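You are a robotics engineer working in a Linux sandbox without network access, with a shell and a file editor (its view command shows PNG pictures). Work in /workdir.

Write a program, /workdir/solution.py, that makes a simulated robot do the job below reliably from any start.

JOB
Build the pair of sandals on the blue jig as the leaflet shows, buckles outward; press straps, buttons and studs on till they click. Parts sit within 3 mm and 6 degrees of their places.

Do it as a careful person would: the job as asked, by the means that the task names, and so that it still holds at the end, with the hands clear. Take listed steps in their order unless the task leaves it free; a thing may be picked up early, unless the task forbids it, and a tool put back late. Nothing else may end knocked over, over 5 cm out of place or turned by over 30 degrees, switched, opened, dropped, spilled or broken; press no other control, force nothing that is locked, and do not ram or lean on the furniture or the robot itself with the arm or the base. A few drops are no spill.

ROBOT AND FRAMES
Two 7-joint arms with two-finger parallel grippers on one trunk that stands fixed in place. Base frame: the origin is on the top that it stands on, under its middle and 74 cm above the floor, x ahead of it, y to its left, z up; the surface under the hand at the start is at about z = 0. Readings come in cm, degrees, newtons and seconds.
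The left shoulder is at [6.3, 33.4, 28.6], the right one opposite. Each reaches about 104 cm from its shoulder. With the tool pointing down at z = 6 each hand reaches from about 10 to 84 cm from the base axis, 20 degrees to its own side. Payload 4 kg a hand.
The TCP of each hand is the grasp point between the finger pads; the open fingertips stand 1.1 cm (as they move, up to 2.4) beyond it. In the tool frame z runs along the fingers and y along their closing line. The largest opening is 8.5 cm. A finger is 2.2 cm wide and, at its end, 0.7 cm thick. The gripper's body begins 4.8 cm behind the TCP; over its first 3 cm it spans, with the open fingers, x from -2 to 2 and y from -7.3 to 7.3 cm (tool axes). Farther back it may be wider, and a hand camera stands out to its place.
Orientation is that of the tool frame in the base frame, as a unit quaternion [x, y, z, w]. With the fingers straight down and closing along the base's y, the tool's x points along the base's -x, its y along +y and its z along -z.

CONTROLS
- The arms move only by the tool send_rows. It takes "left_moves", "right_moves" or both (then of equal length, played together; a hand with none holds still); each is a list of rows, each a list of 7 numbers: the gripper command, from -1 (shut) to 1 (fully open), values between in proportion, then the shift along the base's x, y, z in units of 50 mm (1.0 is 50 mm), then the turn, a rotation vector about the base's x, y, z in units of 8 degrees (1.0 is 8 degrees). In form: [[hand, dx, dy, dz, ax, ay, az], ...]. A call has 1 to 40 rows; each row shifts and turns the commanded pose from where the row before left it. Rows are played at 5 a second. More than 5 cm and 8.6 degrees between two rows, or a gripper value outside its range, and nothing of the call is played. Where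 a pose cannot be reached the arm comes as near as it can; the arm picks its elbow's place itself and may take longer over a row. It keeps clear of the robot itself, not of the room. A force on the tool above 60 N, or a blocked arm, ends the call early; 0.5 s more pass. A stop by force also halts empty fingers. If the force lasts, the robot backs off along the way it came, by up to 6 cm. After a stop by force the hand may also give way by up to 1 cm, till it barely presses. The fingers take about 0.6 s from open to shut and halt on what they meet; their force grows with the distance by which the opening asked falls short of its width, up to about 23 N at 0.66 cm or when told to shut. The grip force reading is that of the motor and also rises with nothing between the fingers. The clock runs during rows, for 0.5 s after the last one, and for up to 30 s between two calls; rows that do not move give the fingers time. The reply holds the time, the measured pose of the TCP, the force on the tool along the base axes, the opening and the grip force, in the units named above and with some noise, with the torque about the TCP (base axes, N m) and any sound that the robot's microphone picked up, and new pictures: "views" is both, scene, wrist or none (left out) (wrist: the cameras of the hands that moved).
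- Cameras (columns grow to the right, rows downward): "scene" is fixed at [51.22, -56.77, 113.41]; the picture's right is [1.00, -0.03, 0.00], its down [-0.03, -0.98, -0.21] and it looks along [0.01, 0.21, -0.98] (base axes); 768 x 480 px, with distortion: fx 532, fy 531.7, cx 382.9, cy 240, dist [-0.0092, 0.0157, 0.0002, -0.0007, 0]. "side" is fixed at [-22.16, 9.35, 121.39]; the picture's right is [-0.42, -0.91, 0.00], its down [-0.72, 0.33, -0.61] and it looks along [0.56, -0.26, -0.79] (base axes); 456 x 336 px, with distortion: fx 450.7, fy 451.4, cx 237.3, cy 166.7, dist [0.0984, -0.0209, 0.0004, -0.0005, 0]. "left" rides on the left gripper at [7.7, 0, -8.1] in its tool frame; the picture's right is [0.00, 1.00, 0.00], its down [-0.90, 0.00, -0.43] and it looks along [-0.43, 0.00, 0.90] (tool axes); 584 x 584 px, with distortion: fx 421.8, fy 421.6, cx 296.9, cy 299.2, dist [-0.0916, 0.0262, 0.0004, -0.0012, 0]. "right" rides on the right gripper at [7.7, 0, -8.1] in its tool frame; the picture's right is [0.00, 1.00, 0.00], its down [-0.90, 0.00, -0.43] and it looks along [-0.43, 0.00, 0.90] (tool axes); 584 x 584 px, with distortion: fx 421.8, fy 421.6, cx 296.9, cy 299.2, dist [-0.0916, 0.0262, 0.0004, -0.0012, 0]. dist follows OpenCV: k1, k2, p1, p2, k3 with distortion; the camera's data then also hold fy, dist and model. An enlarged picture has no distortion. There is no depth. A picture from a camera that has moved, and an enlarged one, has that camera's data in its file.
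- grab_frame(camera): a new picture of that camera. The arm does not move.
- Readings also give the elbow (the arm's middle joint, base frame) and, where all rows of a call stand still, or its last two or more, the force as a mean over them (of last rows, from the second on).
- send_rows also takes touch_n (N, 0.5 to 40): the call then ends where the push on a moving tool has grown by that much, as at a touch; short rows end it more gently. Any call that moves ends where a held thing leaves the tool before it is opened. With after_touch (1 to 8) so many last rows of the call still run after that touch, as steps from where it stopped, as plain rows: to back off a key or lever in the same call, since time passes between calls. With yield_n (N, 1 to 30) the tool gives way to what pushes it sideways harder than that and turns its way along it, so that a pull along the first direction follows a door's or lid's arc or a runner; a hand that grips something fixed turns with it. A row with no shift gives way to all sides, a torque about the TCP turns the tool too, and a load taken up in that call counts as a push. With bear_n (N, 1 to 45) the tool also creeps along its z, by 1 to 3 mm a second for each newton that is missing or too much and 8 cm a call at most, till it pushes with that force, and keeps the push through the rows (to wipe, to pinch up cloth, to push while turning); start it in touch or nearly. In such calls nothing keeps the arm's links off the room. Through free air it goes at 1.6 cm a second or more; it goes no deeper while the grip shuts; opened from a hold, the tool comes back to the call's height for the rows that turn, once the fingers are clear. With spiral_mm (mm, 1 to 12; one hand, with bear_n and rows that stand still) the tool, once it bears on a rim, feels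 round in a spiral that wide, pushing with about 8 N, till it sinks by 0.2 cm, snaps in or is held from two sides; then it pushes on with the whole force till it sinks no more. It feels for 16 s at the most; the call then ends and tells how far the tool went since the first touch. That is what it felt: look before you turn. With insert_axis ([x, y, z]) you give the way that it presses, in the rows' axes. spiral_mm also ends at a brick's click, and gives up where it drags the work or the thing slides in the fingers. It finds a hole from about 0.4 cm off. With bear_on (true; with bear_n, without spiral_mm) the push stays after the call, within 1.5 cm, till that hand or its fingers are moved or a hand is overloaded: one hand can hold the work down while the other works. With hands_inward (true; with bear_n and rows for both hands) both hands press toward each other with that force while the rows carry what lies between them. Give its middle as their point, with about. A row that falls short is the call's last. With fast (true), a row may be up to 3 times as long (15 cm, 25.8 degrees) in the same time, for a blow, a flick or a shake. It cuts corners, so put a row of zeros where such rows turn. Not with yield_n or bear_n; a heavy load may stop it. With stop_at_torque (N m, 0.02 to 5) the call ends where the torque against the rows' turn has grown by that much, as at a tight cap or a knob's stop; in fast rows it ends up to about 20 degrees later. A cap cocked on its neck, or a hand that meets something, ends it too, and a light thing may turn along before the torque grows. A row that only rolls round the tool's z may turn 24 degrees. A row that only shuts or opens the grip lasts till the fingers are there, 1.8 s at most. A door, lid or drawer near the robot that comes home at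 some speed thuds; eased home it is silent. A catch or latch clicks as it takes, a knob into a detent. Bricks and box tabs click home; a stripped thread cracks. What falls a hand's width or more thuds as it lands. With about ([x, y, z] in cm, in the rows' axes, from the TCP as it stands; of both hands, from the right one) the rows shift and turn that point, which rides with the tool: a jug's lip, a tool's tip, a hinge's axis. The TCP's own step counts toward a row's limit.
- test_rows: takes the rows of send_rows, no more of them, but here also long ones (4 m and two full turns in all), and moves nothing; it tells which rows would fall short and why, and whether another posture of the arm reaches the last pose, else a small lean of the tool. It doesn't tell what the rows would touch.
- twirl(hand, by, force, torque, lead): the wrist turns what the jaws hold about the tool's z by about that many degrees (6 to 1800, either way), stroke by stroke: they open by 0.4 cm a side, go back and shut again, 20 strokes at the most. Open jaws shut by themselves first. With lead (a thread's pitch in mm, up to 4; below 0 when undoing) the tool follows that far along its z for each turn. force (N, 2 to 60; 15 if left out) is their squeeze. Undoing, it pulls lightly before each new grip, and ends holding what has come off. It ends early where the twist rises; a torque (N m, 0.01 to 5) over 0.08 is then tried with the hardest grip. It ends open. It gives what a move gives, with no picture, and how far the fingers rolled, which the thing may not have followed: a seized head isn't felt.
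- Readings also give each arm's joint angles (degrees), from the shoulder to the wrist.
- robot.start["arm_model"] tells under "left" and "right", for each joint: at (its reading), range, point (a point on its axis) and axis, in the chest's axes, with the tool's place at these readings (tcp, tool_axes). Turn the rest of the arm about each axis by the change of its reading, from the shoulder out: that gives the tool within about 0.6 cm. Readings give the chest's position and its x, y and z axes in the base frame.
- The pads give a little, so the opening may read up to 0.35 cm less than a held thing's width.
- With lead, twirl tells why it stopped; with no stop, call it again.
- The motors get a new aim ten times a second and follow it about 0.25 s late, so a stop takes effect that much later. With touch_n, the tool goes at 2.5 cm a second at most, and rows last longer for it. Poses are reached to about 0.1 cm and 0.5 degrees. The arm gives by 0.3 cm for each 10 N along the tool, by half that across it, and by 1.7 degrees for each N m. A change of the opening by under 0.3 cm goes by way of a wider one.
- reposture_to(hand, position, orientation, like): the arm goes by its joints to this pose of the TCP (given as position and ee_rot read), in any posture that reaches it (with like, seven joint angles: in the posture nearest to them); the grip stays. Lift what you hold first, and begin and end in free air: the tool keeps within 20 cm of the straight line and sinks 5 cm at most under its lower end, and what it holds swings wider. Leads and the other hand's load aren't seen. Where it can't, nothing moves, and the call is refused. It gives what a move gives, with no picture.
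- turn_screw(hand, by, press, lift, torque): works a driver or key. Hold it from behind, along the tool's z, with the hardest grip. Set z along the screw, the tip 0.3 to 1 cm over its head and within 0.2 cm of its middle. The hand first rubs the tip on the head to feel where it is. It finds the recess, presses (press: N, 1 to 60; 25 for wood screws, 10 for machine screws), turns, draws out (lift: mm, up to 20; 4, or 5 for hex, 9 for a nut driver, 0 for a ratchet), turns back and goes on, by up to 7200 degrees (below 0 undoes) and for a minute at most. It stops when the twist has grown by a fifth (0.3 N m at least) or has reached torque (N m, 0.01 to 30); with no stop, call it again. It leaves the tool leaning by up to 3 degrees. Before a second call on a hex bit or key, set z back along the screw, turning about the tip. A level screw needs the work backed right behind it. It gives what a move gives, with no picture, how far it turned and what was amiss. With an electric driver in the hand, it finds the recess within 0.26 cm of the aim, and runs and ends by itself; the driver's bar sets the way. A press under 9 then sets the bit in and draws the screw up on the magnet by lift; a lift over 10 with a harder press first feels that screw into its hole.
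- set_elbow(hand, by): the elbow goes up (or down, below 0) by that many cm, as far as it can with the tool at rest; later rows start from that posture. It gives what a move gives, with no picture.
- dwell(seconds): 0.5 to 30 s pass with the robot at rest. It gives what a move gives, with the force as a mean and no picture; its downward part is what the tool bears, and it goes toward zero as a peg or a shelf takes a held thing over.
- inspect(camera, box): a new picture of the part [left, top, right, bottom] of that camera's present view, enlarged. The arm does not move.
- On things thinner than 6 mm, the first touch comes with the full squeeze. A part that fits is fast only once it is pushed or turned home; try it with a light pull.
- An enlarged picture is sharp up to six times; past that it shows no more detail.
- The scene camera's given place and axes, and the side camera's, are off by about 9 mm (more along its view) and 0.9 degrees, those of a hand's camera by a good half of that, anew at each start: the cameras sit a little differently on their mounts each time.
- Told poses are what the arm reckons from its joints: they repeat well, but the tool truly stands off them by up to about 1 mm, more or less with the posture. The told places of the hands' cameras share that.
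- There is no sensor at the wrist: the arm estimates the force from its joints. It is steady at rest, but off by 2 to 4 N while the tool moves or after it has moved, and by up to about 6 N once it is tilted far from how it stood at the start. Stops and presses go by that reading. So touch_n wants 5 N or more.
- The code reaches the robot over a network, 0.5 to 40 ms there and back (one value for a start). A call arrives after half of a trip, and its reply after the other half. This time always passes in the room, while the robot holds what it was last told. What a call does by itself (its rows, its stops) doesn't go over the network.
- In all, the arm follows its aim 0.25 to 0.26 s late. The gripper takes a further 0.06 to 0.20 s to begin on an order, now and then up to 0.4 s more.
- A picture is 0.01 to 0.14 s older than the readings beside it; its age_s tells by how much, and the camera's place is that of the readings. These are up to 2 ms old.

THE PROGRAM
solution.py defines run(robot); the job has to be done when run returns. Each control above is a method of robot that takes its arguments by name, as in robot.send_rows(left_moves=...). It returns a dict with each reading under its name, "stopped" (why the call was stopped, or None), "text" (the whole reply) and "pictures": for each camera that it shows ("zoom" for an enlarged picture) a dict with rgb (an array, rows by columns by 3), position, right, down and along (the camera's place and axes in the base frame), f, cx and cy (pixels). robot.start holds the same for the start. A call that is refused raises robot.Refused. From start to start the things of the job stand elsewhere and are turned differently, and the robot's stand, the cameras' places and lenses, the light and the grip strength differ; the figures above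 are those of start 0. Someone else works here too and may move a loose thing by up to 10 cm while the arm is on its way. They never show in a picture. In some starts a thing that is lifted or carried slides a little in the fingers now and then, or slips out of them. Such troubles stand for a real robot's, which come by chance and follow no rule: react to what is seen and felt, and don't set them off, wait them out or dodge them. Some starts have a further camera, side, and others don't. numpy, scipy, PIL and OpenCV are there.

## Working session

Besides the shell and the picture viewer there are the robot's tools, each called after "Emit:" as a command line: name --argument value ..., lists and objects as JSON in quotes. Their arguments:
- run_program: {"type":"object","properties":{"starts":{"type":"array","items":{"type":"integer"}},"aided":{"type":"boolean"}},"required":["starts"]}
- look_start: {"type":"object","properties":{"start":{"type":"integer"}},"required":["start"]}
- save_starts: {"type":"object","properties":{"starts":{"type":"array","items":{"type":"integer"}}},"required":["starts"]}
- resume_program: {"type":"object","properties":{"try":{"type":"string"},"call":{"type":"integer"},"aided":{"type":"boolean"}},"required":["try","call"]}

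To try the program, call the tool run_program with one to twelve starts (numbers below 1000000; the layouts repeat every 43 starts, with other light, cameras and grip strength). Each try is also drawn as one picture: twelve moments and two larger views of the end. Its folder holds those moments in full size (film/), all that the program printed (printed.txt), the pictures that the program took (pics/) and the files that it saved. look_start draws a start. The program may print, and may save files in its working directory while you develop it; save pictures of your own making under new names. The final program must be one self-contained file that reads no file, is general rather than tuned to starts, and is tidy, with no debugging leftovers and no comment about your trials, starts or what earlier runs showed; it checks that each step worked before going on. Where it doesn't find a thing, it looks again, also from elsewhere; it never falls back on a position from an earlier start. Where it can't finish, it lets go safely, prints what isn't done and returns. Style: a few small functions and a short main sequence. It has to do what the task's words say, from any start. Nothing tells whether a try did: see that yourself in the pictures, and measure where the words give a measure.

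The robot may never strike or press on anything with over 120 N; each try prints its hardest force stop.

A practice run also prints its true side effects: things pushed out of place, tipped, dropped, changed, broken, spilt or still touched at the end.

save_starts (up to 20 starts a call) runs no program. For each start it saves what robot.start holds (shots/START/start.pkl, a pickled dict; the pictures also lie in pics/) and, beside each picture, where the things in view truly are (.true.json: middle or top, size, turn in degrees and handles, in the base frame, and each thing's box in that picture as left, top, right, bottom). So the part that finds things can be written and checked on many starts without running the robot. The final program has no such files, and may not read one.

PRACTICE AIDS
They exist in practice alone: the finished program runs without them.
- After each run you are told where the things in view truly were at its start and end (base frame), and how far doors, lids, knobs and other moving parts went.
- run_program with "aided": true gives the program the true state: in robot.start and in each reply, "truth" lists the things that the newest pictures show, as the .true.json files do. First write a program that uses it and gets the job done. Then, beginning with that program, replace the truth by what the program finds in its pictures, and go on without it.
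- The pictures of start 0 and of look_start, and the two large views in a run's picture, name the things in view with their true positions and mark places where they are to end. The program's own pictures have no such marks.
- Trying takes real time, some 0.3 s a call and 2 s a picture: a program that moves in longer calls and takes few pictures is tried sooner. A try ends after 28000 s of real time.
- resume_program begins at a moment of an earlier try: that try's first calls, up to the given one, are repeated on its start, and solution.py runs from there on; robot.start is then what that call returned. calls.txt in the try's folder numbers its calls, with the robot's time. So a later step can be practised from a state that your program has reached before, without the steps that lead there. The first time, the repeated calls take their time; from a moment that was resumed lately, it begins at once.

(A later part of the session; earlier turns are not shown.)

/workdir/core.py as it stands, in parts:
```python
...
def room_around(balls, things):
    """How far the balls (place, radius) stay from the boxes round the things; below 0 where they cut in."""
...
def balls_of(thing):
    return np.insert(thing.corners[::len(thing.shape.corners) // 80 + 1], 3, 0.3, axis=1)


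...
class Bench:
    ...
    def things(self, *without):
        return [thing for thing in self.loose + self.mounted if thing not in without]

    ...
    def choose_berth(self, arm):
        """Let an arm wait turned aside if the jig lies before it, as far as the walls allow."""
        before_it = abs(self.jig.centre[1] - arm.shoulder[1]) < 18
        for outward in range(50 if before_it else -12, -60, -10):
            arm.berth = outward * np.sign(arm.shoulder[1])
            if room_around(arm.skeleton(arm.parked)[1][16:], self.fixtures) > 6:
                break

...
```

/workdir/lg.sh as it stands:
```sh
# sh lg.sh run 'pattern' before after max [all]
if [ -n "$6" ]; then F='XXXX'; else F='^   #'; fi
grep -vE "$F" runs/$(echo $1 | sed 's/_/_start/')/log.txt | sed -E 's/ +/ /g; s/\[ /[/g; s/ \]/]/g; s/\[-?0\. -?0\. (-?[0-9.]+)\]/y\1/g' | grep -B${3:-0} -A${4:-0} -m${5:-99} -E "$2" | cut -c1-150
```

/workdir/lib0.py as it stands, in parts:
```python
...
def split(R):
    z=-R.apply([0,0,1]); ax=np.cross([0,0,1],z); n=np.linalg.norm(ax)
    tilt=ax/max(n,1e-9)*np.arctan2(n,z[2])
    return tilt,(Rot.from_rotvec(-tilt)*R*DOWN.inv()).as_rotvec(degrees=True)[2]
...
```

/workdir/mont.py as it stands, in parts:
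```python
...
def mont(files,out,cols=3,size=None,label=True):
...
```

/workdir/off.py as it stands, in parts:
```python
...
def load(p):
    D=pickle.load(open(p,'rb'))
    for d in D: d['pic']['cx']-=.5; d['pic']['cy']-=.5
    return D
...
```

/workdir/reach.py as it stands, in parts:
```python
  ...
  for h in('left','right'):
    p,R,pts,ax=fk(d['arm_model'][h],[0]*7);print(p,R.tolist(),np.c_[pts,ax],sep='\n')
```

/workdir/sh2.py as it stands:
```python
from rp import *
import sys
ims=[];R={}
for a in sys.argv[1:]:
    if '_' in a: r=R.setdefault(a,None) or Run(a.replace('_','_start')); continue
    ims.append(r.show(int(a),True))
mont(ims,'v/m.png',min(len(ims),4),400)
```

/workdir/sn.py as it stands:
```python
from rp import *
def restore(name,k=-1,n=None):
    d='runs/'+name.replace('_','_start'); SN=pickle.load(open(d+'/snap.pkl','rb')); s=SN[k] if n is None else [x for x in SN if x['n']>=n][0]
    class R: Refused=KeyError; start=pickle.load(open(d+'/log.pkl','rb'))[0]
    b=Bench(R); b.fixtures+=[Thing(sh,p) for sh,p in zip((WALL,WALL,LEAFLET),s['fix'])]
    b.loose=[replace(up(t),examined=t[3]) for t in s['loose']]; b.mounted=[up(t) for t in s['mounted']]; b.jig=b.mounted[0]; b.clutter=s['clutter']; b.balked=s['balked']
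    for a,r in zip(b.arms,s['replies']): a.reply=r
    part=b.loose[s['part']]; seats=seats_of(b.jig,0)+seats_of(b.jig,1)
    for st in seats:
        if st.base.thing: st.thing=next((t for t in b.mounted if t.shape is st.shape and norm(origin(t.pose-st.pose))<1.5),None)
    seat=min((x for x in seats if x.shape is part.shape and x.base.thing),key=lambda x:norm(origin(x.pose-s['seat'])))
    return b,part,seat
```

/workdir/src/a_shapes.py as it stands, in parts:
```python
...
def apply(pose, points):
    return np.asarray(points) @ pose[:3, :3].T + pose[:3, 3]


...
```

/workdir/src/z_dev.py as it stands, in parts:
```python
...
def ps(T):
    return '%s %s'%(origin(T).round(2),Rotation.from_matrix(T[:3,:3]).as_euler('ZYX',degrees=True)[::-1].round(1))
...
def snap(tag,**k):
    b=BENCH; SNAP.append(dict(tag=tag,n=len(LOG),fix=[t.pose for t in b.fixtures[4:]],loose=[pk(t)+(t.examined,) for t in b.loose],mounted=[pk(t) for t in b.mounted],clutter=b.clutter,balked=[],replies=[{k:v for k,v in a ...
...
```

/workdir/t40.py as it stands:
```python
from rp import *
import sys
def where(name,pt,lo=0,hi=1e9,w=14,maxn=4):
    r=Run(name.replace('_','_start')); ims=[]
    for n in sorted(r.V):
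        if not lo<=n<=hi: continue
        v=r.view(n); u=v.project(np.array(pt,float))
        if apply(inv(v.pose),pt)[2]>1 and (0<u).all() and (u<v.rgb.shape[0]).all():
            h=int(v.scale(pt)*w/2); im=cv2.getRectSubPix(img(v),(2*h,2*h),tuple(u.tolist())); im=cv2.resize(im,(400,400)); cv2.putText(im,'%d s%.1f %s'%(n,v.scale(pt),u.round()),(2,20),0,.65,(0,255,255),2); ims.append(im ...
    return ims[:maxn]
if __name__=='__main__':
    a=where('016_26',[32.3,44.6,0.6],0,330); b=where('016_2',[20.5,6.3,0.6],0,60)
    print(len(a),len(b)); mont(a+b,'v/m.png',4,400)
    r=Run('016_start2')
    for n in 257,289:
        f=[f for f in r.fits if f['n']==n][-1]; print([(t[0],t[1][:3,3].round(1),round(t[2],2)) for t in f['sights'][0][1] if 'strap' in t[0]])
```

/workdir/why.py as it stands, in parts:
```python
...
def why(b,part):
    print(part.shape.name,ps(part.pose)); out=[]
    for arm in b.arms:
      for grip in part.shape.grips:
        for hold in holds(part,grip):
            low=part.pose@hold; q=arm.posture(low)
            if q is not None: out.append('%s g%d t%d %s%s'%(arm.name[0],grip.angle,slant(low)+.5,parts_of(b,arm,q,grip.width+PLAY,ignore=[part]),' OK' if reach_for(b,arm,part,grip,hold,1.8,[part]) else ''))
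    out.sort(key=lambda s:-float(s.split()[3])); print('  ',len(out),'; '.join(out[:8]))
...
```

View /workdir/v/m.png

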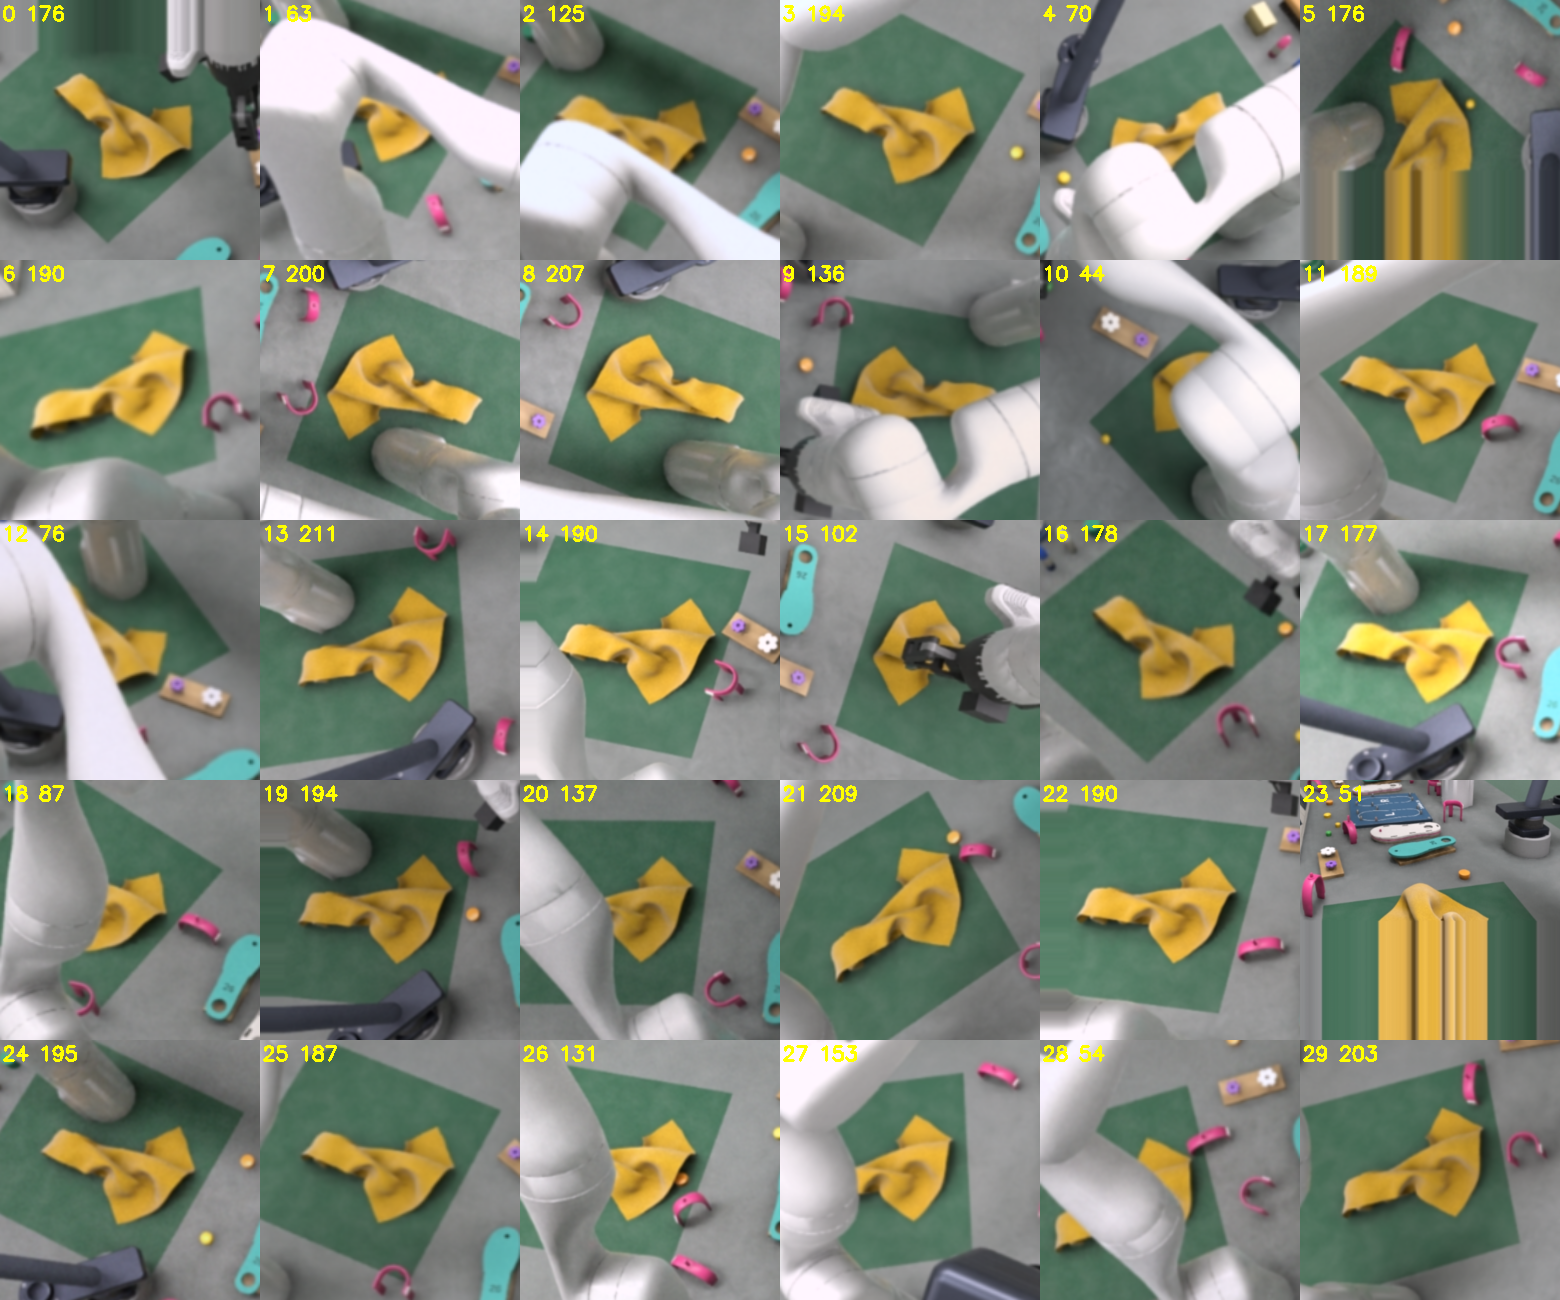

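```bash
cd /workdir && cat > miss.py <<'E'
import re,sys,glob
for a in sys.argv[2:]:
    L=open('runs/'+a.replace('_','_start')+'/log.txt').read().split('\n'); print('==',a)
    idx=[i for i,l in enumerate(L) if l.startswith('PLAN')]+[len(L)]
    for i,j in zip(idx,idx[1:]):
        if not re.search(sys.argv[1],L[i]): continue
        seg=L[i:j]; k=[n for n,l in enumerate(seg) if 'pick_up' in l]
        P=re.sub(r' +',' ',L[i]).replace('[ ','[').replace(' ]',']'); m=re.match(r'PLAN (.*?) \[(.*?)\] \[(.*?)\] (\S+) (\w)\w+ tilt (\d+) cost (\d+) \d+ (\w)',P)
        e=[float(x) for x in m[3].split()]
        res=[l[9:].replace('the ','')[:14] if 'missed' in l else l[-22:] for l in seg if l.startswith('Setb')]
        if abs(e[0])+abs(e[1])<1 and not any('missed' in r for r in res): continue
        out=''
        for l in seg[k[0]+1:k[0]+4] if k else ():
            if mm:=re.search(r'#(\d+).*F\[(.*?)\] gap (\S+) *(\w*)',l): out+=' |%s Fz%s g%s %s'%(mm[1] if not out else '',mm[2].split()[2],mm[3],mm[4])
            elif 'load' in l: out+=' |'+re.sub(r' +',' ',l)
        print(m[1],'z'+m[2].split()[2],'e%.0f,%.0f'%(e[0],e[1]),m[4],m[5]+m[6],'c'+m[7],m[8],out,res)
E
python3 miss.py 'strap' 016_24 016_15 016_27 016_20 016_14 016_26 016_6 016_16| cut -c1-170
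```

```text
== 016_24
left middle strap z0.91 e90,9 0.84 r50 c495 R  |368 Fz6. g1.39  | Fz4. g0.00  | Fz-0. g1.39  ['fingers missed']
left middle strap z0.73 e90,9 0.8 r58 c767 R  |380 Fz4. g1.36  | Fz-0. g0.00  | Fz-0. g1.39  ['fingers missed']
left middle strap z0.81 e90,9 0.75 r53 c1557 R  |393 Fz5. g1.51  | Fz4. g0.00  | Fz3. g1.45  ['fingers missed']
left middle strap z0.89 e90,10 0.74 r56 c1577 R  |405 Fz4. g1.36  | Fz1. g0.00  | Fz1. g1.39  ['fingers missed']
left middle strap z0.83 e90,9 0.81 r57 c1893 R  |418 Fz4. g1.39  | Fz2. g0.00  | Fz1. g1.39  ['fingers missed', 'the left middle strap.']
left middle strap z0.82 e90,10 0.76 r56 c2460 R  |434 Fz4. g1.36  | Fz3. g0.00  | Fz-1. g1.39  ['fingers missed', 'the left middle strap.']
left middle strap z0.74 e90,9 0.77 r58 c2342 R  |450 Fz4. g1.33  | Fz5. g0.29  | load #452 [-0.04 0.03 0. ] [ 0. 0. -0.1] 0.81 ['ed out of the fingers.']
left middle strap z0.88 e90,10 0.73 r57 c1104 R  |465 Fz5. g1.48  | Fz2. g0.00  | Fz2. g1.48  ['fingers missed']
left middle strap z0.79 e90,10 0.73 r56 c3116 R  |477 Fz4. g1.33  | Fz0. g0.00  | Fz0. g1.39  ['fingers missed']
left middle strap z0.82 e90,10 0.73 r56 c3722 R  |489 Fz3. g1.36  | Fz1. g0.00  | Fz0. g1.39  ['fingers missed']
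left middle strap z0.88 e90,10 0.72 l57 c1183 R  |502 Fz8. g1.39  | Fz6. g0.00  | Fz4. g1.36  ['fingers missed']
left middle strap z0.95 e89,10 0.73 l57 c1931 R  |514 Fz7. g1.39  | Fz2. g0.00  | Fz3. g1.39  ['fingers missed']
left middle strap z0.93 e90,10 0.74 r57 c2330 R  |527 Fz2. g1.36 TOUCH | Fz1. g2.29  | Fz-0. g2.23  ['fingers missed']
left middle strap z0.87 e90,10 0.69 r56 c4455 R  |538 Fz4. g1.36  | Fz2. g0.00  | Fz1. g1.39  ['fingers missed']
left middle strap z0.84 e90,10 0.74 r56 c5069 R  |550 Fz3. g1.33  | Fz-0. g0.00  | Fz-1. g1.39  ['fingers missed']
left middle strap z0.85 e90,10 0.7 r56 c5662 R  |562 Fz4. g1.36  | Fz0. g0.00  | Fz1. g1.39  ['fingers missed']
== 016_15
left heel strap z2.43 e76,-50 0.91 r53 c696 R  |276 Fz4. g1.61 TOUCH | Fz4. g2.76  | Fz1. g2.52  ['fingers missed']
left heel strap z2.42 e75,-50 0.91 r50 c1438 R  |287 Fz4. g6.44  | Fz16. g0.94  | Fz2. g6.40  ['fingers missed']
left heel strap z2.44 e75,-50 0.92 r50 c1738 R  |299 Fz2. g6.40  | Fz4. g5.49  | load #301 [ 0.3 -0.25 0. ] [ 0. -0. 0.6] 0.22 ['fingers missed']
left heel strap z2.39 e75,-50 0.91 r53 c1539 R  |312 Fz4. g1.50 TOUCH | Fz4. g2.62  | Fz0. g2.45  ['fingers missed']
left heel strap z2.44 e76,-50 0.94 r53 c1845 R  |323 Fz5. g1.65 TOUCH | Fz5. g2.76  | Fz1. g2.52  ['fingers missed']
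left heel strap z2.44 e76,-50 0.92 r50 c2339 R  |334 Fz4. g6.33  | Fz3. g5.53  | load #336 [-0.31 0.07 -0. ] [ 0. -0. -0.8] 0.23 ['fingers missed']
left heel strap z2.42 e75,-50 0.9 r50 c2120 R  |347 Fz3. g1.40  | Fz4. g0.35  | load #349 [-0.03 -0.06 0. ] [0. 0. 0.6] 0.84 []
left heel strap z3.42 e90,0 0.97 r40 c231 R  |366 Fz-1. g6.40  | Fz-1. g5.42  | load #368 [ 0.19 -0.05 0. ] [-0. -0. -0.5] 0.82 []
left middle strap z0.88 e90,10 0.7 r53 c775 R  |461 Fz3. g1.33 TOUCH | Fz3. g2.24  | Fz2. g2.24  ['fingers missed']
left middle strap z0.93 e-90,-10 0.71 r53 c1378 R  |472 Fz2. g1.36 TOUCH | Fz2. g2.24  | Fz1. g2.24  ['fingers missed']
left middle strap z0.93 e90,10 0.7 r48 c1922 R  |483 Fz2. g1.36 TOUCH | Fz3. g2.27  | Fz2. g2.24  ['fingers missed']
left middle strap z0.82 e90,9 0.76 r53 c2000 R  |494 Fz3. g1.36 TOUCH | Fz2. g2.24  | Fz2. g2.24  ['fingers missed']
left middle strap z0.99 e91,10 0.62 r48 c2538 R  |505 Fz4. g1.40 TOUCH | Fz3. g2.31  | Fz1. g2.27  ['fingers missed']
left middle strap z0.83 e90,9 0.72 r48 c2570 R  |516 Fz3. g1.36 TOUCH | Fz3. g2.31  | Fz2. g2.27  ['fingers missed']
left middle strap z0.88 e90,9 0.73 r39 c2901 R  |527 Fz3. g1.33 TOUCH | Fz1. g2.24  | Fz2. g2.24  ['fingers missed']
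left middle strap z0.89 e90,10 0.69 l10 c1578 R  |539 Fz0. g6.44  | Fz1. g0.00  | Fz1. g6.51  ['fingers missed']
left middle strap z0.97 e91,9 0.75 r43 c3231 R  |552 Fz2. g1.36 TOUCH | Fz2. g2.27  | Fz2. g2.27  ['fingers missed']
left middle strap z0.89 e90,9 0.72 r52 c3421 R  |563 Fz2. g1.36 TOUCH | Fz2. g2.24  | Fz2. g2.24  ['fingers missed']
left middle strap z0.9 e90,10 0.56 r41 c2107 R  |574 Fz3. g6.44  | Fz3. g5.53  | load #576 [ 0.02 -0.11 0. ] [-0. -0. 0.2] 0.64 []
left middle strap z0.9 e90,10 0.8 r50 c268 R  |593 Fz3. g6.51  | Fz3. g5.53  | load #595 [-0. -0.09 0. ] [0. 0. 0.8] 0.85 []
right middle strap z0.88 e90,-9 0.76 r41 c212 R  |637 Fz0. g6.44  | Fz2. g5.53  | load #639 [ 0.08 -0.37 0. ] [ 0. -0. -0.9] 0.86 []
== 016_27
right heel strap z1.56 e-98,6 0.83 r12 c1311 R  |315 Fz4. g6.33 TOUCH | Fz1. g7.25  | Fz-1. g7.25  ['fingers missed']
right heel strap z0.85 e-90,6 0.88 r12 c1605 R  |328 Fz3. g6.37 TOUCH | Fz0. g7.36  | Fz-1. g7.31  ['fingers missed']
right heel strap z0.74 e-90,6 0.8 r12 c2200 R  |339 Fz2. g6.33 TOUCH | Fz0. g7.25  | Fz-1. g7.25  ['fingers missed']
right heel strap z0.76 e-90,6 0.81 r12 c2535 R  |350 Fz0. g6.33  | Fz1. g5.45  | load #352 [ 0.01 -0.07 0. ] [ 0. -0. 0.1] 0.87 []
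right heel strap z0.75 e-90,7 0.83 l41 c298 R  |371 Fz0. g6.39  | Fz0. g5.45  | load #373 [-0.11 0.01 0. ] [0. 0. 0.4] 0.70 []
== 016_20
right toe strap z0.92 e90,-8 0.78 r7 c1212 R  |266 Fz-2. g8.08  | Fz-2. g7.10  | load #268 [-0.04 -0.25 -0. ] [-0. -0. -0.8] 0.74 ['ed out of the fingers.']
right heel strap z0.76 e-91,6 0.81 r6 c1194 R  |282 Fz3. g6.54 TOUCH | Fz-1. g7.49  | Fz0. g7.49  ['fingers missed']
right heel strap z0.7 e-90,6 0.85 l6 c1500 R  |294 Fz-1. g6.33  | Fz1. g5.42  | load #296 [-0.01 0.01 0. ] [-0. 0. 0.] 0.87 []
right heel strap z0.81 e-90,6 0.92 l12 c1231 R  |315 Fz-2. g6.33  | Fz-2. g5.42  | load #317 [ 0.03 -0.01 0. ] [0. 0. 0.] 0.83 []
right heel strap z0.76 e-90,6 0.98 l12 c1225 R  |336 Fz-2. g6.40  | Fz-2. g5.42  | load #338 [ 0.11 -0.02 0. ] [ 0. -0. 0.] 0.85 []
right heel strap z0.74 e-90,6 0.97 l12 c1225 R  |357 Fz-1. g6.40  | Fz-2. g5.42  | load #359 [0.11 0.01 0. ] [-0. 0. 0.7] 0.84 []
right heel strap z0.75 e-90,6 0.98 l12 c1226 R  |377 Fz-1. g6.40  | Fz-1. g5.42  | load #379 [ 0.06 -0.03 0. ] [ 0. -0. -0.1] 0.80 []
right heel strap z0.7 e-90,6 0.98 r40 c237 R  |397 Fz-0. g6.40  | Fz-0. g5.42  | load #399 [ 0.05 -0.01 0. ] [-0. 0. -1.] 0.53 []
left middle strap z0.89 e90,10 0.86 l10 c1206 R  |524 Fz-1. g6.51  | Fz-1. g5.53  | load #526 [-0.01 0.04 0. ] [-0. 0. 0.5] 0.83 []
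left middle strap z0.89 e90,10 0.88 l41 c250 R  |543 Fz-2. g6.51  | Fz-2. g5.53  | load #545 [0.08 0.08 0. ] [-0. 0. 0.5] 0.95 ['ed out of the fingers.']
left middle strap z0.82 e89,10 0.9 l50 c567 R  |562 Fz6. g1.40  | Fz0. g0.00  | Fz1. g1.40  ['fingers missed']
left middle strap z0.96 e90,10 0.72 r53 c1089 R  |575 Fz4. g1.36  | Fz-1. g0.00  | Fz-0. g1.40  ['fingers missed']
left middle strap z0.88 e90,10 0.93 l10 c1240 R  |588 Fz-0. g6.47  | Fz-1. g5.56  | load #590 [-0.05 0.29 0. ] [0. 0. 0.8] 0.78 ['ed out of the fingers.']
left middle strap z0.94 e-90,-9 0.75 l9 c1208 R  |601 Fz-1. g6.47  | Fz-2. g5.53  | load #603 [-0. 0.07 0. ] [-0. 0. -0.4] 0.77 []
left middle strap z0.85 e89,10 0.93 l41 c427 R  |621 Fz-3. g6.51  | Fz0. g5.53  | load #623 [0.11 0.35 0. ] [ 0. -0. 1.5] 0.78 []
right toe strap z0.95 e90,-7 0.76 l49 c268 R  |663 Fz0. g8.08  | Fz1. g7.10  | load #665 [-0.02 0.3 0. ] [-0. -0. -1.3] 0.85 []
left toe strap z0.87 e90,8 0.77 r49 c333 R  |720 Fz-3. g8.08  | Fz-3. g7.10  | load #722 [-0.02 -0.19 -0. ] [-0. -0. -0.9] 0.32 []
== 016_14
left heel strap z0.8 e-90,-5 0.77 l40 c358 R  |401 Fz2. g6.34  | Fz2. g5.45  | load #403 [ 0.12 -0.02 -0. ] [ 0. -0. -0.1] 0.20 ['fingers missed']
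left heel strap z0.63 e-89,-6 0.84 l30 c882 R  |417 Fz3. g6.34  | Fz3. g5.45  | load #419 [ 0.04 -0.01 0. ] [-0. 0. -0.4] 0.37 []
== 016_26
right heel strap z4.41 e90,19 0.73 r44 c377 R  |439 Fz-0. g1.36  | Fz2. g0.35  | load #441 [0.08 0.02 0. ] [ 0. -0. -0.6] 0.82 []
right toe strap z0. e0,-0 0.76 r20 c357 h  |602 Fz3. g8.12 TOUCH | Fz1. g8.53  | Fz1. g8.53  ['fingers missed']
== 016_6
== 016_16
right middle strap z1.48 e94,-6 0.67 r40 c270 R  |339 Fz2. g6.44  | Fz2. g5.52  | load #341 [-0.08 -0.04 -0. ] [ 0. -0. -0.8] 0.25 []
right toe strap z0. e0,-0 0.9 l10 c388 h  |428 Fz3. g8.00 left | Fz16. g0.53  | Fz2. g8.00  ['fingers missed']
```

```bash
cd /workdir && python3 sh2.py 016_14 403 016_15 301 016_16 341 016_20 722 016_27 327 338 016_20 281 016_24 367; sh lg.sh 016_20 'PLAN right heel' | sed 's/PLAN right heel strap//' | grep -v '^--'; sh lg.sh 016_27 '#32[678] ' 0 0 9 all
```

```text
 [40.79 -19.73 0.] y-138.5 0.93 left tilt 0 cost 12 11 home cpu 0.0
NO [40.48 -19.5 0.75] [-89.9 6.1 -133.5]
 [40.25 -19.47 0.76] [-90.6 6.2 -136.1] 0.81 right tilt 6 cost 1194 103 RELAY [17.79 16.01 0.87] [-72. 0. -45.] cpu 6.8
 [39.91 -19.52 0.7] [-90. 6.1 -136.3] 0.85 left tilt 6 cost 1500 96 RELAY [17.73 -23.03 0.87] [-72. 0. -135.] cpu 6.6
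 [17.73 -22.29 0.81] [-90.5 6. -138.8] 0.92 left tilt 12 cost 1231 51 RELAY [17.73 -23.03 0.87] [-72. 0. -135.] cpu 2.3
 [17.11 -22.89 0.76] [-90. 6.1 -136.7] 0.98 left tilt 12 cost 1225 49 RELAY [17.73 -23.03 0.87] [-72. 0. -135.] cpu 1.8
 [17.6 -22.56 0.74] [-90. 6.2 -137.6] 0.97 left tilt 12 cost 1225 49 RELAY [17.73 -23.03 0.87] [-72. 0. -135.] cpu 6.6
 [17.69 -23.4 0.75] [-90. 6.1 -136.8] 0.98 left tilt 12 cost 1226 50 RELAY [17.73 -23.03 0.87] [-72. -0. -135.] cpu 1.6
 [17.55 -23.38 0.7] [-89.7 5.9 -124.3] 0.98 right tilt 40 cost 237 282 RELAY [50.38 8.32 -0.] y45. cpu 1.1
 [50.42 8.32 -0.] y45.1 0.93 right tilt 0 cost 12 28 home cpu 0.2
 #326 t655 send r p[19.26 -51.2 7.49] F[0. -2. 0.] gap 6.33 
 fit #327 pick_up right heel strap [0.03 -0. -0.05] [-0. -0.1 -0.] 0.89
 #328 t659 send r p[18.95 -50.89 3.1] F[-1. -1. 3.] gap 6.37 TOUCH
```

View /workdir/v/m.png

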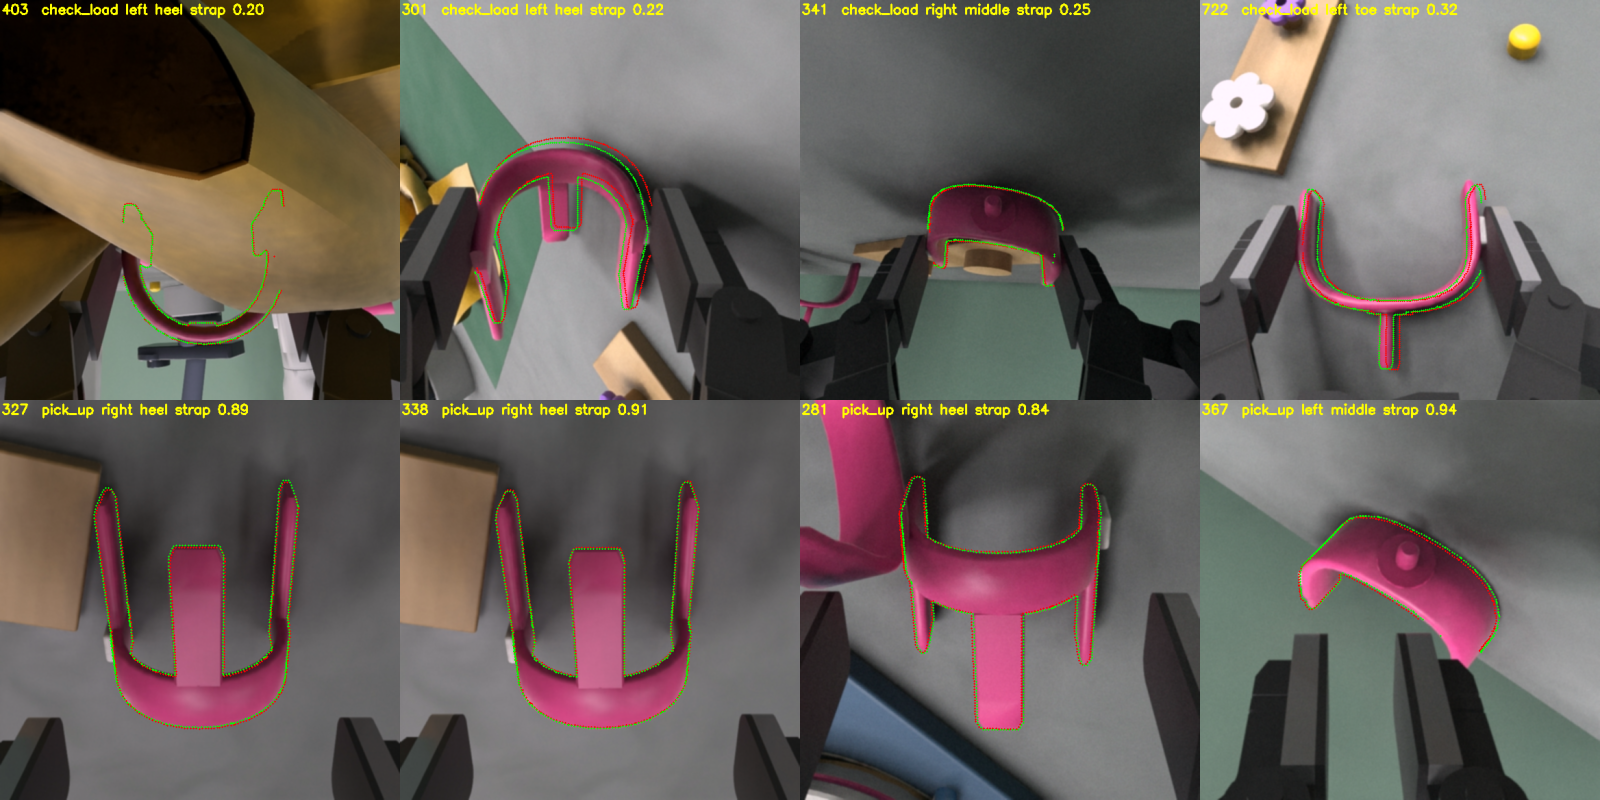

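```bash
cd /workdir && cat why.py; cat > t42.py <<'E'
from sn import *
from t40 import where
for name,pt in (('016_28',[2.56,-44.48,2]),('016_24',[92.63,-35.08,2]),('016_23',[18.96,-40.77,2]),('016_28',[0.75,24.3,2]),('016_9',[-4.57,25.5,2]),('016_24',[59.8,32,1]),('016_9',[15.26,-10.16,1])):
    SN=pickle.load(open('runs/'+name.replace('_','_start')+'/snap.pkl','rb'))
    k=[i for i,s in enumerate(SN) if norm(s['loose'][s['part']][1][:2,3]-pt[:2])<1.5][0]
    b,part,seat=restore(name,k)
    print(name,k,part.shape.name,'jig',ps(b.jig.pose),'walls',[round(apply(inv(f.pose),part.centre)[1],1) for f in b.fixtures[4:6]],'in jig',apply(inv(b.jig.pose),part.centre).round(),[(t.shape.name,round(room_around(balls_of(part),[t]),1)) for t in b.things(part)+b.fixtures[6:] if room_around(balls_of(part),[t])<7])
ims=where('016_28',[2.56,-44.48,2],0,30,50,2)+where('016_24',[92.63,-35.08,2],0,30,50,1)+where('016_24',[59.8,32,1],0,30,50,1)
mont(ims,'v/m.png',4,400)
E
python3 t42.py
```

```text
from mc import *
def parts_of(b,arm,q,gap=WIDE_OPEN,load=None,ignore=()):
    tool,links=arm.skeleton(q); hand=hand_points(round(gap,1)); hand=np.c_[apply(tool,hand[:,:3]),hand[:,3]]
    if load: hand=np.vstack([hand,balls_of(Thing(load.shape,tool@load.pose))])
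    balls=np.vstack([hand,links[12:]]); o=b.other(arm); idle=o.skeleton(o.parked)[1]
    r=[(room_around(hand,[t]),'h-'+t.shape.name) for t in b.fixtures]+[(room_around(links[12:],[t]),'l-'+t.shape.name) for t in b.fixtures]+[(room_around(balls+[0,0,.3,0],[t]),t.shape.name) for t in b.things(*ignore)]
    r+=[((cdist(balls[:,:3],idle[:,:3])-idle[:,3]-balls[:,3:]).min(),'idle'),(cdist(hand[:,:3],links[:12,:3]).min()-5.5,'self'),(balls[balls[:,3]>.5,2].min()-.8,'table')]
    return '%.1f %s'%min(r)
def why(b,part):
    print(part.shape.name,ps(part.pose)); out=[]
    for arm in b.arms:
      for grip in part.shape.grips:
        for hold in holds(part,grip):
            low=part.pose@hold; q=arm.posture(low)
            if q is not None: out.append('%s g%d t%d %s%s'%(arm.name[0],grip.angle,slant(low)+.5,parts_of(b,arm,q,grip.width+PLAY,ignore=[part]),' OK' if reach_for(b,arm,part,grip,hold,1.8,[part]) else ''))
    out.sort(key=lambda s:-float(s.split()[3])); print('  ',len(out),'; '.join(out[:8]))
_r=Bench.route
def route(b,arm,goal):
    try: return _r(b,arm,goal)
    except Setback:
        print('ROUTE',arm.name,arm.joints.round(),parts_of(b,arm,arm.joints,arm.gap,arm.load),goal.round(),parts_of(b,arm,goal,arm.gap,arm.load),[a.berth for a in b.arms]); print('   ',[parts_of(b,arm,q,arm.gap,arm.load) for q in np.linspace(arm.joints,goal,8)]); raise
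if "R" in sys.argv: Bench.route=route; sys.argv.remove("R")
_l=Bench.look
def look(b,point,width,distance,dislike,arms=None):
    try: return _l(b,point,width,distance,dislike,arms)
    except Setback: print('LOOK',point,width,distance,[a.name for a in arms or []]); raise
Bench.look=look
if __name__=='__main__':
    for a in sys.argv[1:]:
        if ':' in a: k,n=a.split(':'); why(*play(int(k),n)[:2])
        else: play(int(a))
016_28 14 right toe strap jig [28.13 -7.47  0.  ] [ -0.   0. -90.] walls [np.float64(-72.0), np.float64(-8.2)] in jig [ 37. -26.   3.] []
016_24 33 right toe strap jig [ 46.46 -20.69  -0.  ] [ -0.  -0. -45.] walls [np.float64(-20.0), np.float64(-1.6)] in jig [43. 22.  3.] [('small flower', np.float64(5.4)), ('leaflet', np.float64(5.9))]
016_23 16 right heel strap jig [ 28.31 -32.48   0.  ] [  0.   0. -90.] walls [np.float64(-57.3), np.float64(-36.4)] in jig [  9. -12.   3.] [('jig', np.float64(-0.1)), ('right sole', np.float64(0.0)), ('heel cushion', np.float64(1.7)), ('right footbed', np.float64(1.0))]
016_28 8 left heel strap jig [28.13 -7.47  0.  ] [ -0.   0. -90.] walls [np.float64(-70.9), np.float64(-76.5)] in jig [-31. -25.   2.] []
016_9 15 left heel strap jig [ 23.2  -37.51   0.  ] [ -0.   0. -90.] walls [np.float64(-71.3), np.float64(-105.8)] in jig [-60. -27.   2.] []
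016_24 18 left middle strap jig [ 46.46 -20.69  -0.  ] [ -0.  -0. -45.] walls [np.float64(-0.9), np.float64(-72.3)] in jig [-28.  43.   1.] []
016_9 6 heel cushion jig [ 23.2  -37.51   0.  ] [ -0.   0. -90.] walls [np.float64(-53.1), np.float64(-73.1)] in jig [-28.  -8.   0.] [('left footbed', np.float64(-0.9)), ('left middle strap', np.float64(4.6))]
```

View /workdir/v/m.png

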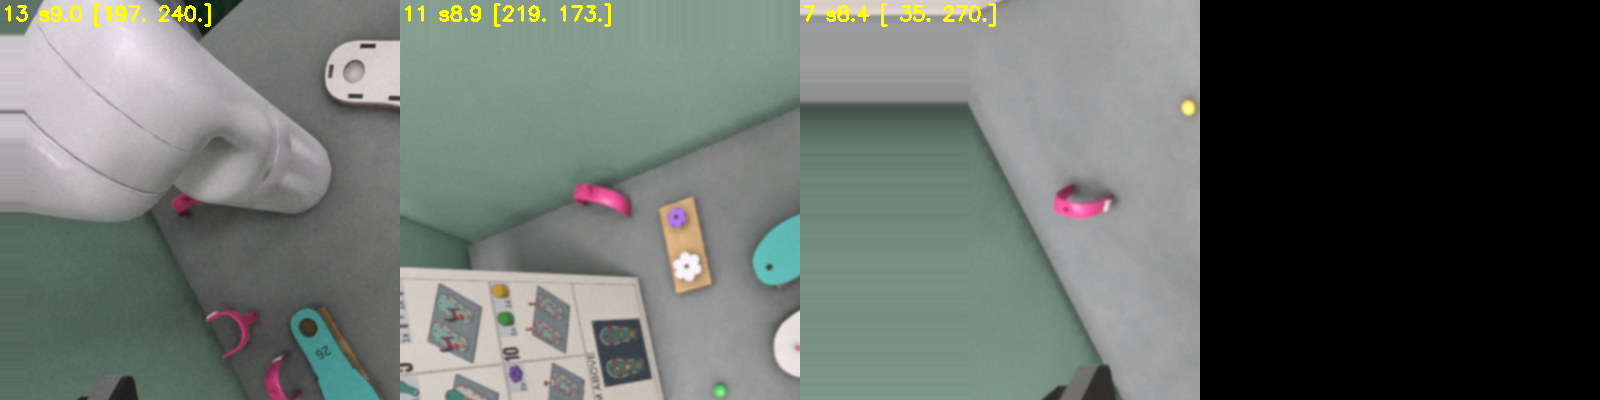

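```bash
cd /workdir && cat mc.py; cat > t43.py <<'E'
from sn import *
from why import why,parts_of
CASES=(('016_28',[2.56,-44.48,2]),('016_24',[92.63,-35.08,2]),('016_23',[18.96,-40.77,2]),('016_28',[0.75,24.3,2]),('016_9',[-4.57,25.5,2]),('016_24',[59.8,32,1]),('016_9',[15.26,-10.16,1]),('016_2',[103.6,-37.4,1]),('016_14',[32.89,28.91,1]),('016_20',[40.48,-19.5,1]))
def case(name,pt):
    SN=pickle.load(open('runs/'+name.replace('_','_start')+'/snap.pkl','rb'))
    k=min(range(len(SN)),key=lambda i:norm(SN[i]['loose'][SN[i]['part']][1][:2,3]-pt[:2]))
    b,part,seat=restore(name,k)
    for a in b.arms: b.choose_berth(a)
    return b,part,seat
if __name__=='__main__':
  for c in CASES[:5]:
    b,part,seat=case(*c); why(b,part); print([ps(inv(b.jig.pose)@f.pose) for f in b.fixtures[4:6]])
  st=b.robot.start; print([j for j in st['arm_model']['left']['range']])
E
python3 t43.py
```

```text
from sim import *
from types import SimpleNamespace as NS
import cProfile
B={s:bench_of(s) for s in range(30)}
sh=np.array([[6,33],[6,-33]])
STR=[*HEEL_STRAPS,*ARCHES]
def setq(a,q):
    T=a.skeleton(q)[0]; a.reply=dict(a.reply); a.reply.update({a.name+'_joint angles':q*a.signs,a.name+'_position':origin(T),a.name+'_ee_rot':Rotation.from_matrix(T[:3,:3]).as_quat()}); a.aim=T
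Arm.swing=lambda a,q,h=1: setq(a,q)
Arm.slide=lambda a,*g,**k: True
Arm.picture=lambda a,p,w: NS(arm=a,tool=a.tool,pose=a.tool@a.mount)
def free(b,t,gap=1.0):
    P=balls_of(t); P[:,2]=.5
    return (room_around(P,b.things(t))>gap and room_around(P,b.fixtures[:1])>1.5 and room_around(P,b.fixtures[4:])>3 and cdist(P[:,:2],sh).min()>6.5 and 9<cdist([t.centre[:2]],sh).min()<89
       and apply(inv(b.jig.pose),t.centre)[1]>-30)
def make(k):
    rng=np.random.default_rng(k); b=bench_of(k%30)
    st=[t for t in b.loose if t.shape in STR]
    if k>=30:
      for t,i in zip(st,rng.permutation(6)):
        c=t.centre*[1,1,0]; t.shape=STR[i]; t.pose=frame(c,rng.uniform(0,360)*Z)@frame(-t.shape.centre*[1,1,0])
    for shp in PARTS:
        for _ in range((2 if shp in(CUSHION,LARGE_FLOWER,SMALL_FLOWER) else 1)-sum(t.shape is shp for t in b.loose)):
            while True:
                t=Thing(shp,b.jig.pose@frame((rng.uniform(5,39),rng.uniform(-28,24),0),rng.uniform(0,360)*Z),1)
                if free(b,t,2): b.loose.append(t); break
    for t in b.loose:
        if t.shape.period<=60: t.pose=t.pose@frame(turn=rng.uniform(0,60)*Z)
    if k>=60:
      for t in rng.choice(b.loose,6,replace=False):
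        old=t.pose
        for _ in range(50):
            t.pose=frame(rng.uniform(3,10)*heading(rng.uniform(0,360))-old[2,3]*Z)@old@frame(turn=rng.uniform(-15,15)*Z)
            if free(b,t,.7): break
        else: t.pose=old
    return b
def play(k,stop=None):
    b=make(k); out=[]; t0=time.process_time()
    try:
        fx=b.fixtures; b.fixtures=fx[:4]; survey_views(b); b.fixtures=fx
        for a in b.arms: b.choose_berth(a)
        for a in b.arms: jig_views(b,a)
    except Setback as e: out.append('KNOW '+str(e)); b.fixtures=fx
    for seats in zip(seats_of(b.jig,0),seats_of(b.jig,1)):
        for seat in seats:
            part=min([t for t in b.loose if t.shape is seat.shape],key=lambda t:norm(t.centre-origin(seat.pose))); nm=part.shape.name; t1=time.process_time(); ev=[]; put=None
            if nm==stop: return b,part,seat
            for hop in range(4):
                try:
                    v=close_view(b,part); close_view(b,part,v)
                    pick,put=S._pc(b,part,seat)
                    if pick is None: raise Setback('neither')
                    a=pick.arm
                    try: b.travel(a,pick.joints)
                    except Setback: b.balked.append(pick); raise
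                    a.reply[a.name+'_finger_gap']=pick.grip.width; a.load=Thing(part.shape,inv(pick.hold)); b.loose.remove(part)
                    try: b.travel(a,put.joints)
                    finally: a.load=None; b.loose.append(part); a.reply[a.name+'_finger_gap']=8.5
                    if put.seat is not seat or pick.cost+put.cost>650: ev.append('%s%s t%d c%d+%d'%('' if put.seat is seat else 'R:',a.name[0],slant(pick.low)+.5,pick.cost,put.cost))
                    if put.seat is seat: break
                    part.pose=put.seat.pose
                except Setback as e:
                    ev.append(str(e)[:26])
                    if 'neither' in str(e) or 'look' in str(e): ev.append('FAIL %s'%part.centre[:2].round()); break
            else: ev.append('FAIL')
            if time.process_time()-t1>12: ev.append('%ds'%(time.process_time()-t1))
            if ev and (VERB or len(ev)>1): out.append(''.join(w[:3] for w in nm.split())+' '+','.join(ev))
            b.loose.remove(part); seat.thing=Thing(seat.shape,seat.pose); b.mounted.append(seat.thing)
    if out: print(k,'%ds'%(time.process_time()-t0),'; '.join(out),flush=True)
VERB=len(sys.argv)>3
if __name__=='__main__':
  for k in range(int(sys.argv[1]),int(sys.argv[2])): play(k)
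right toe strap [  2.56 -44.48   0.  ] [ 0.  -0.  87.5]
   267 r g6 t58 -0.9 right heel strap; l g24 t30 -2.3 idle; l g24 t30 -2.3 idle; l g24 t40 -2.5 idle; l g24 t49 -2.5 idle; l g24 t58 -2.5 idle; l g24 t40 -2.5 idle; l g24 t49 -2.5 idle
['[-0.42 46.24  0.  ] [0.  0.  0.2]', '[45.15  0.3   0.  ] [  0.    0.  -89.8]']
right toe strap [ 92.63 -35.08  -0.  ] [-0.  -0.  19.7]
   118 r g30 t40 -0.4 h-wall; r g36 t49 -0.4 h-wall; r g36 t49 -0.4 h-wall; r g42 t58 -0.4 h-wall; r g42 t58 -0.4 h-wall; r g24 t49 -0.5 h-leaflet; r g30 t49 -0.5 h-leaflet; r g30 t49 -0.5 h-leaflet
['[ 0.36 43.5   0.  ] [ 0.   0.  -1.5]', '[44.64 -0.05  0.  ] [  0.    0.  -89.5]']
right heel strap [ 18.96 -40.77   3.45] [  99.6  -55.4 -103. ]
   221 r g-50 t30 2.7 jig OK; r g-70 t33 2.4 jig OK; r g-70 t33 2.4 jig OK; r g-70 t42 2.3 jig OK; r g-90 t34 2.3 jig OK; r g-90 t34 2.3 jig OK; r g-70 t24 2.2 jig OK; r g-70 t24 2.2 jig OK
['[-0.51 45.3  -0.  ] [0.  0.  0.5]', '[45.31  0.33 -0.  ] [  0.    0.  -89.5]']
left heel strap [ 0.75 24.3   3.46] [89.8  0.1 78.1]
   208 r g0 t58 -0.5 idle; r g0 t58 -0.5 idle; r g180 t58 -0.5 idle; r g180 t58 -0.5 idle; l g0 t58 -0.7 self; l g180 t58 -0.7 self; r g0 t49 -0.9 idle; r g0 t49 -0.9 idle
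['[-0.42 46.24  0.  ] [0.  0.  0.2]', '[45.15  0.3   0.  ] [  0.    0.  -89.8]']
left heel strap [-4.57 25.48  2.5 ] [ 75.9 -50.2  15.7]
   179 r g90 t38 1.8 table OK; r g90 t38 1.7 idle OK; r g90 t39 1.5 table OK; r g90 t38 1.3 idle OK; l g90 t43 1.1 table OK; l g90 t43 1.1 table OK; r g90 t43 1.1 table OK; l g110 t35 1.0 l-camera pole OK
['[-0.84 45.4   0.  ] [0.  0.  0.7]', '[45.08  0.52  0.  ] [  0.    0.  -89.3]']
[[-175.0, 175.0], [-126.0, 126.0], [-175.0, 175.0], [2.0, 145.0], [-175.0, 175.0], [-117.0, 117.0], [-175.0, 175.0]]
```

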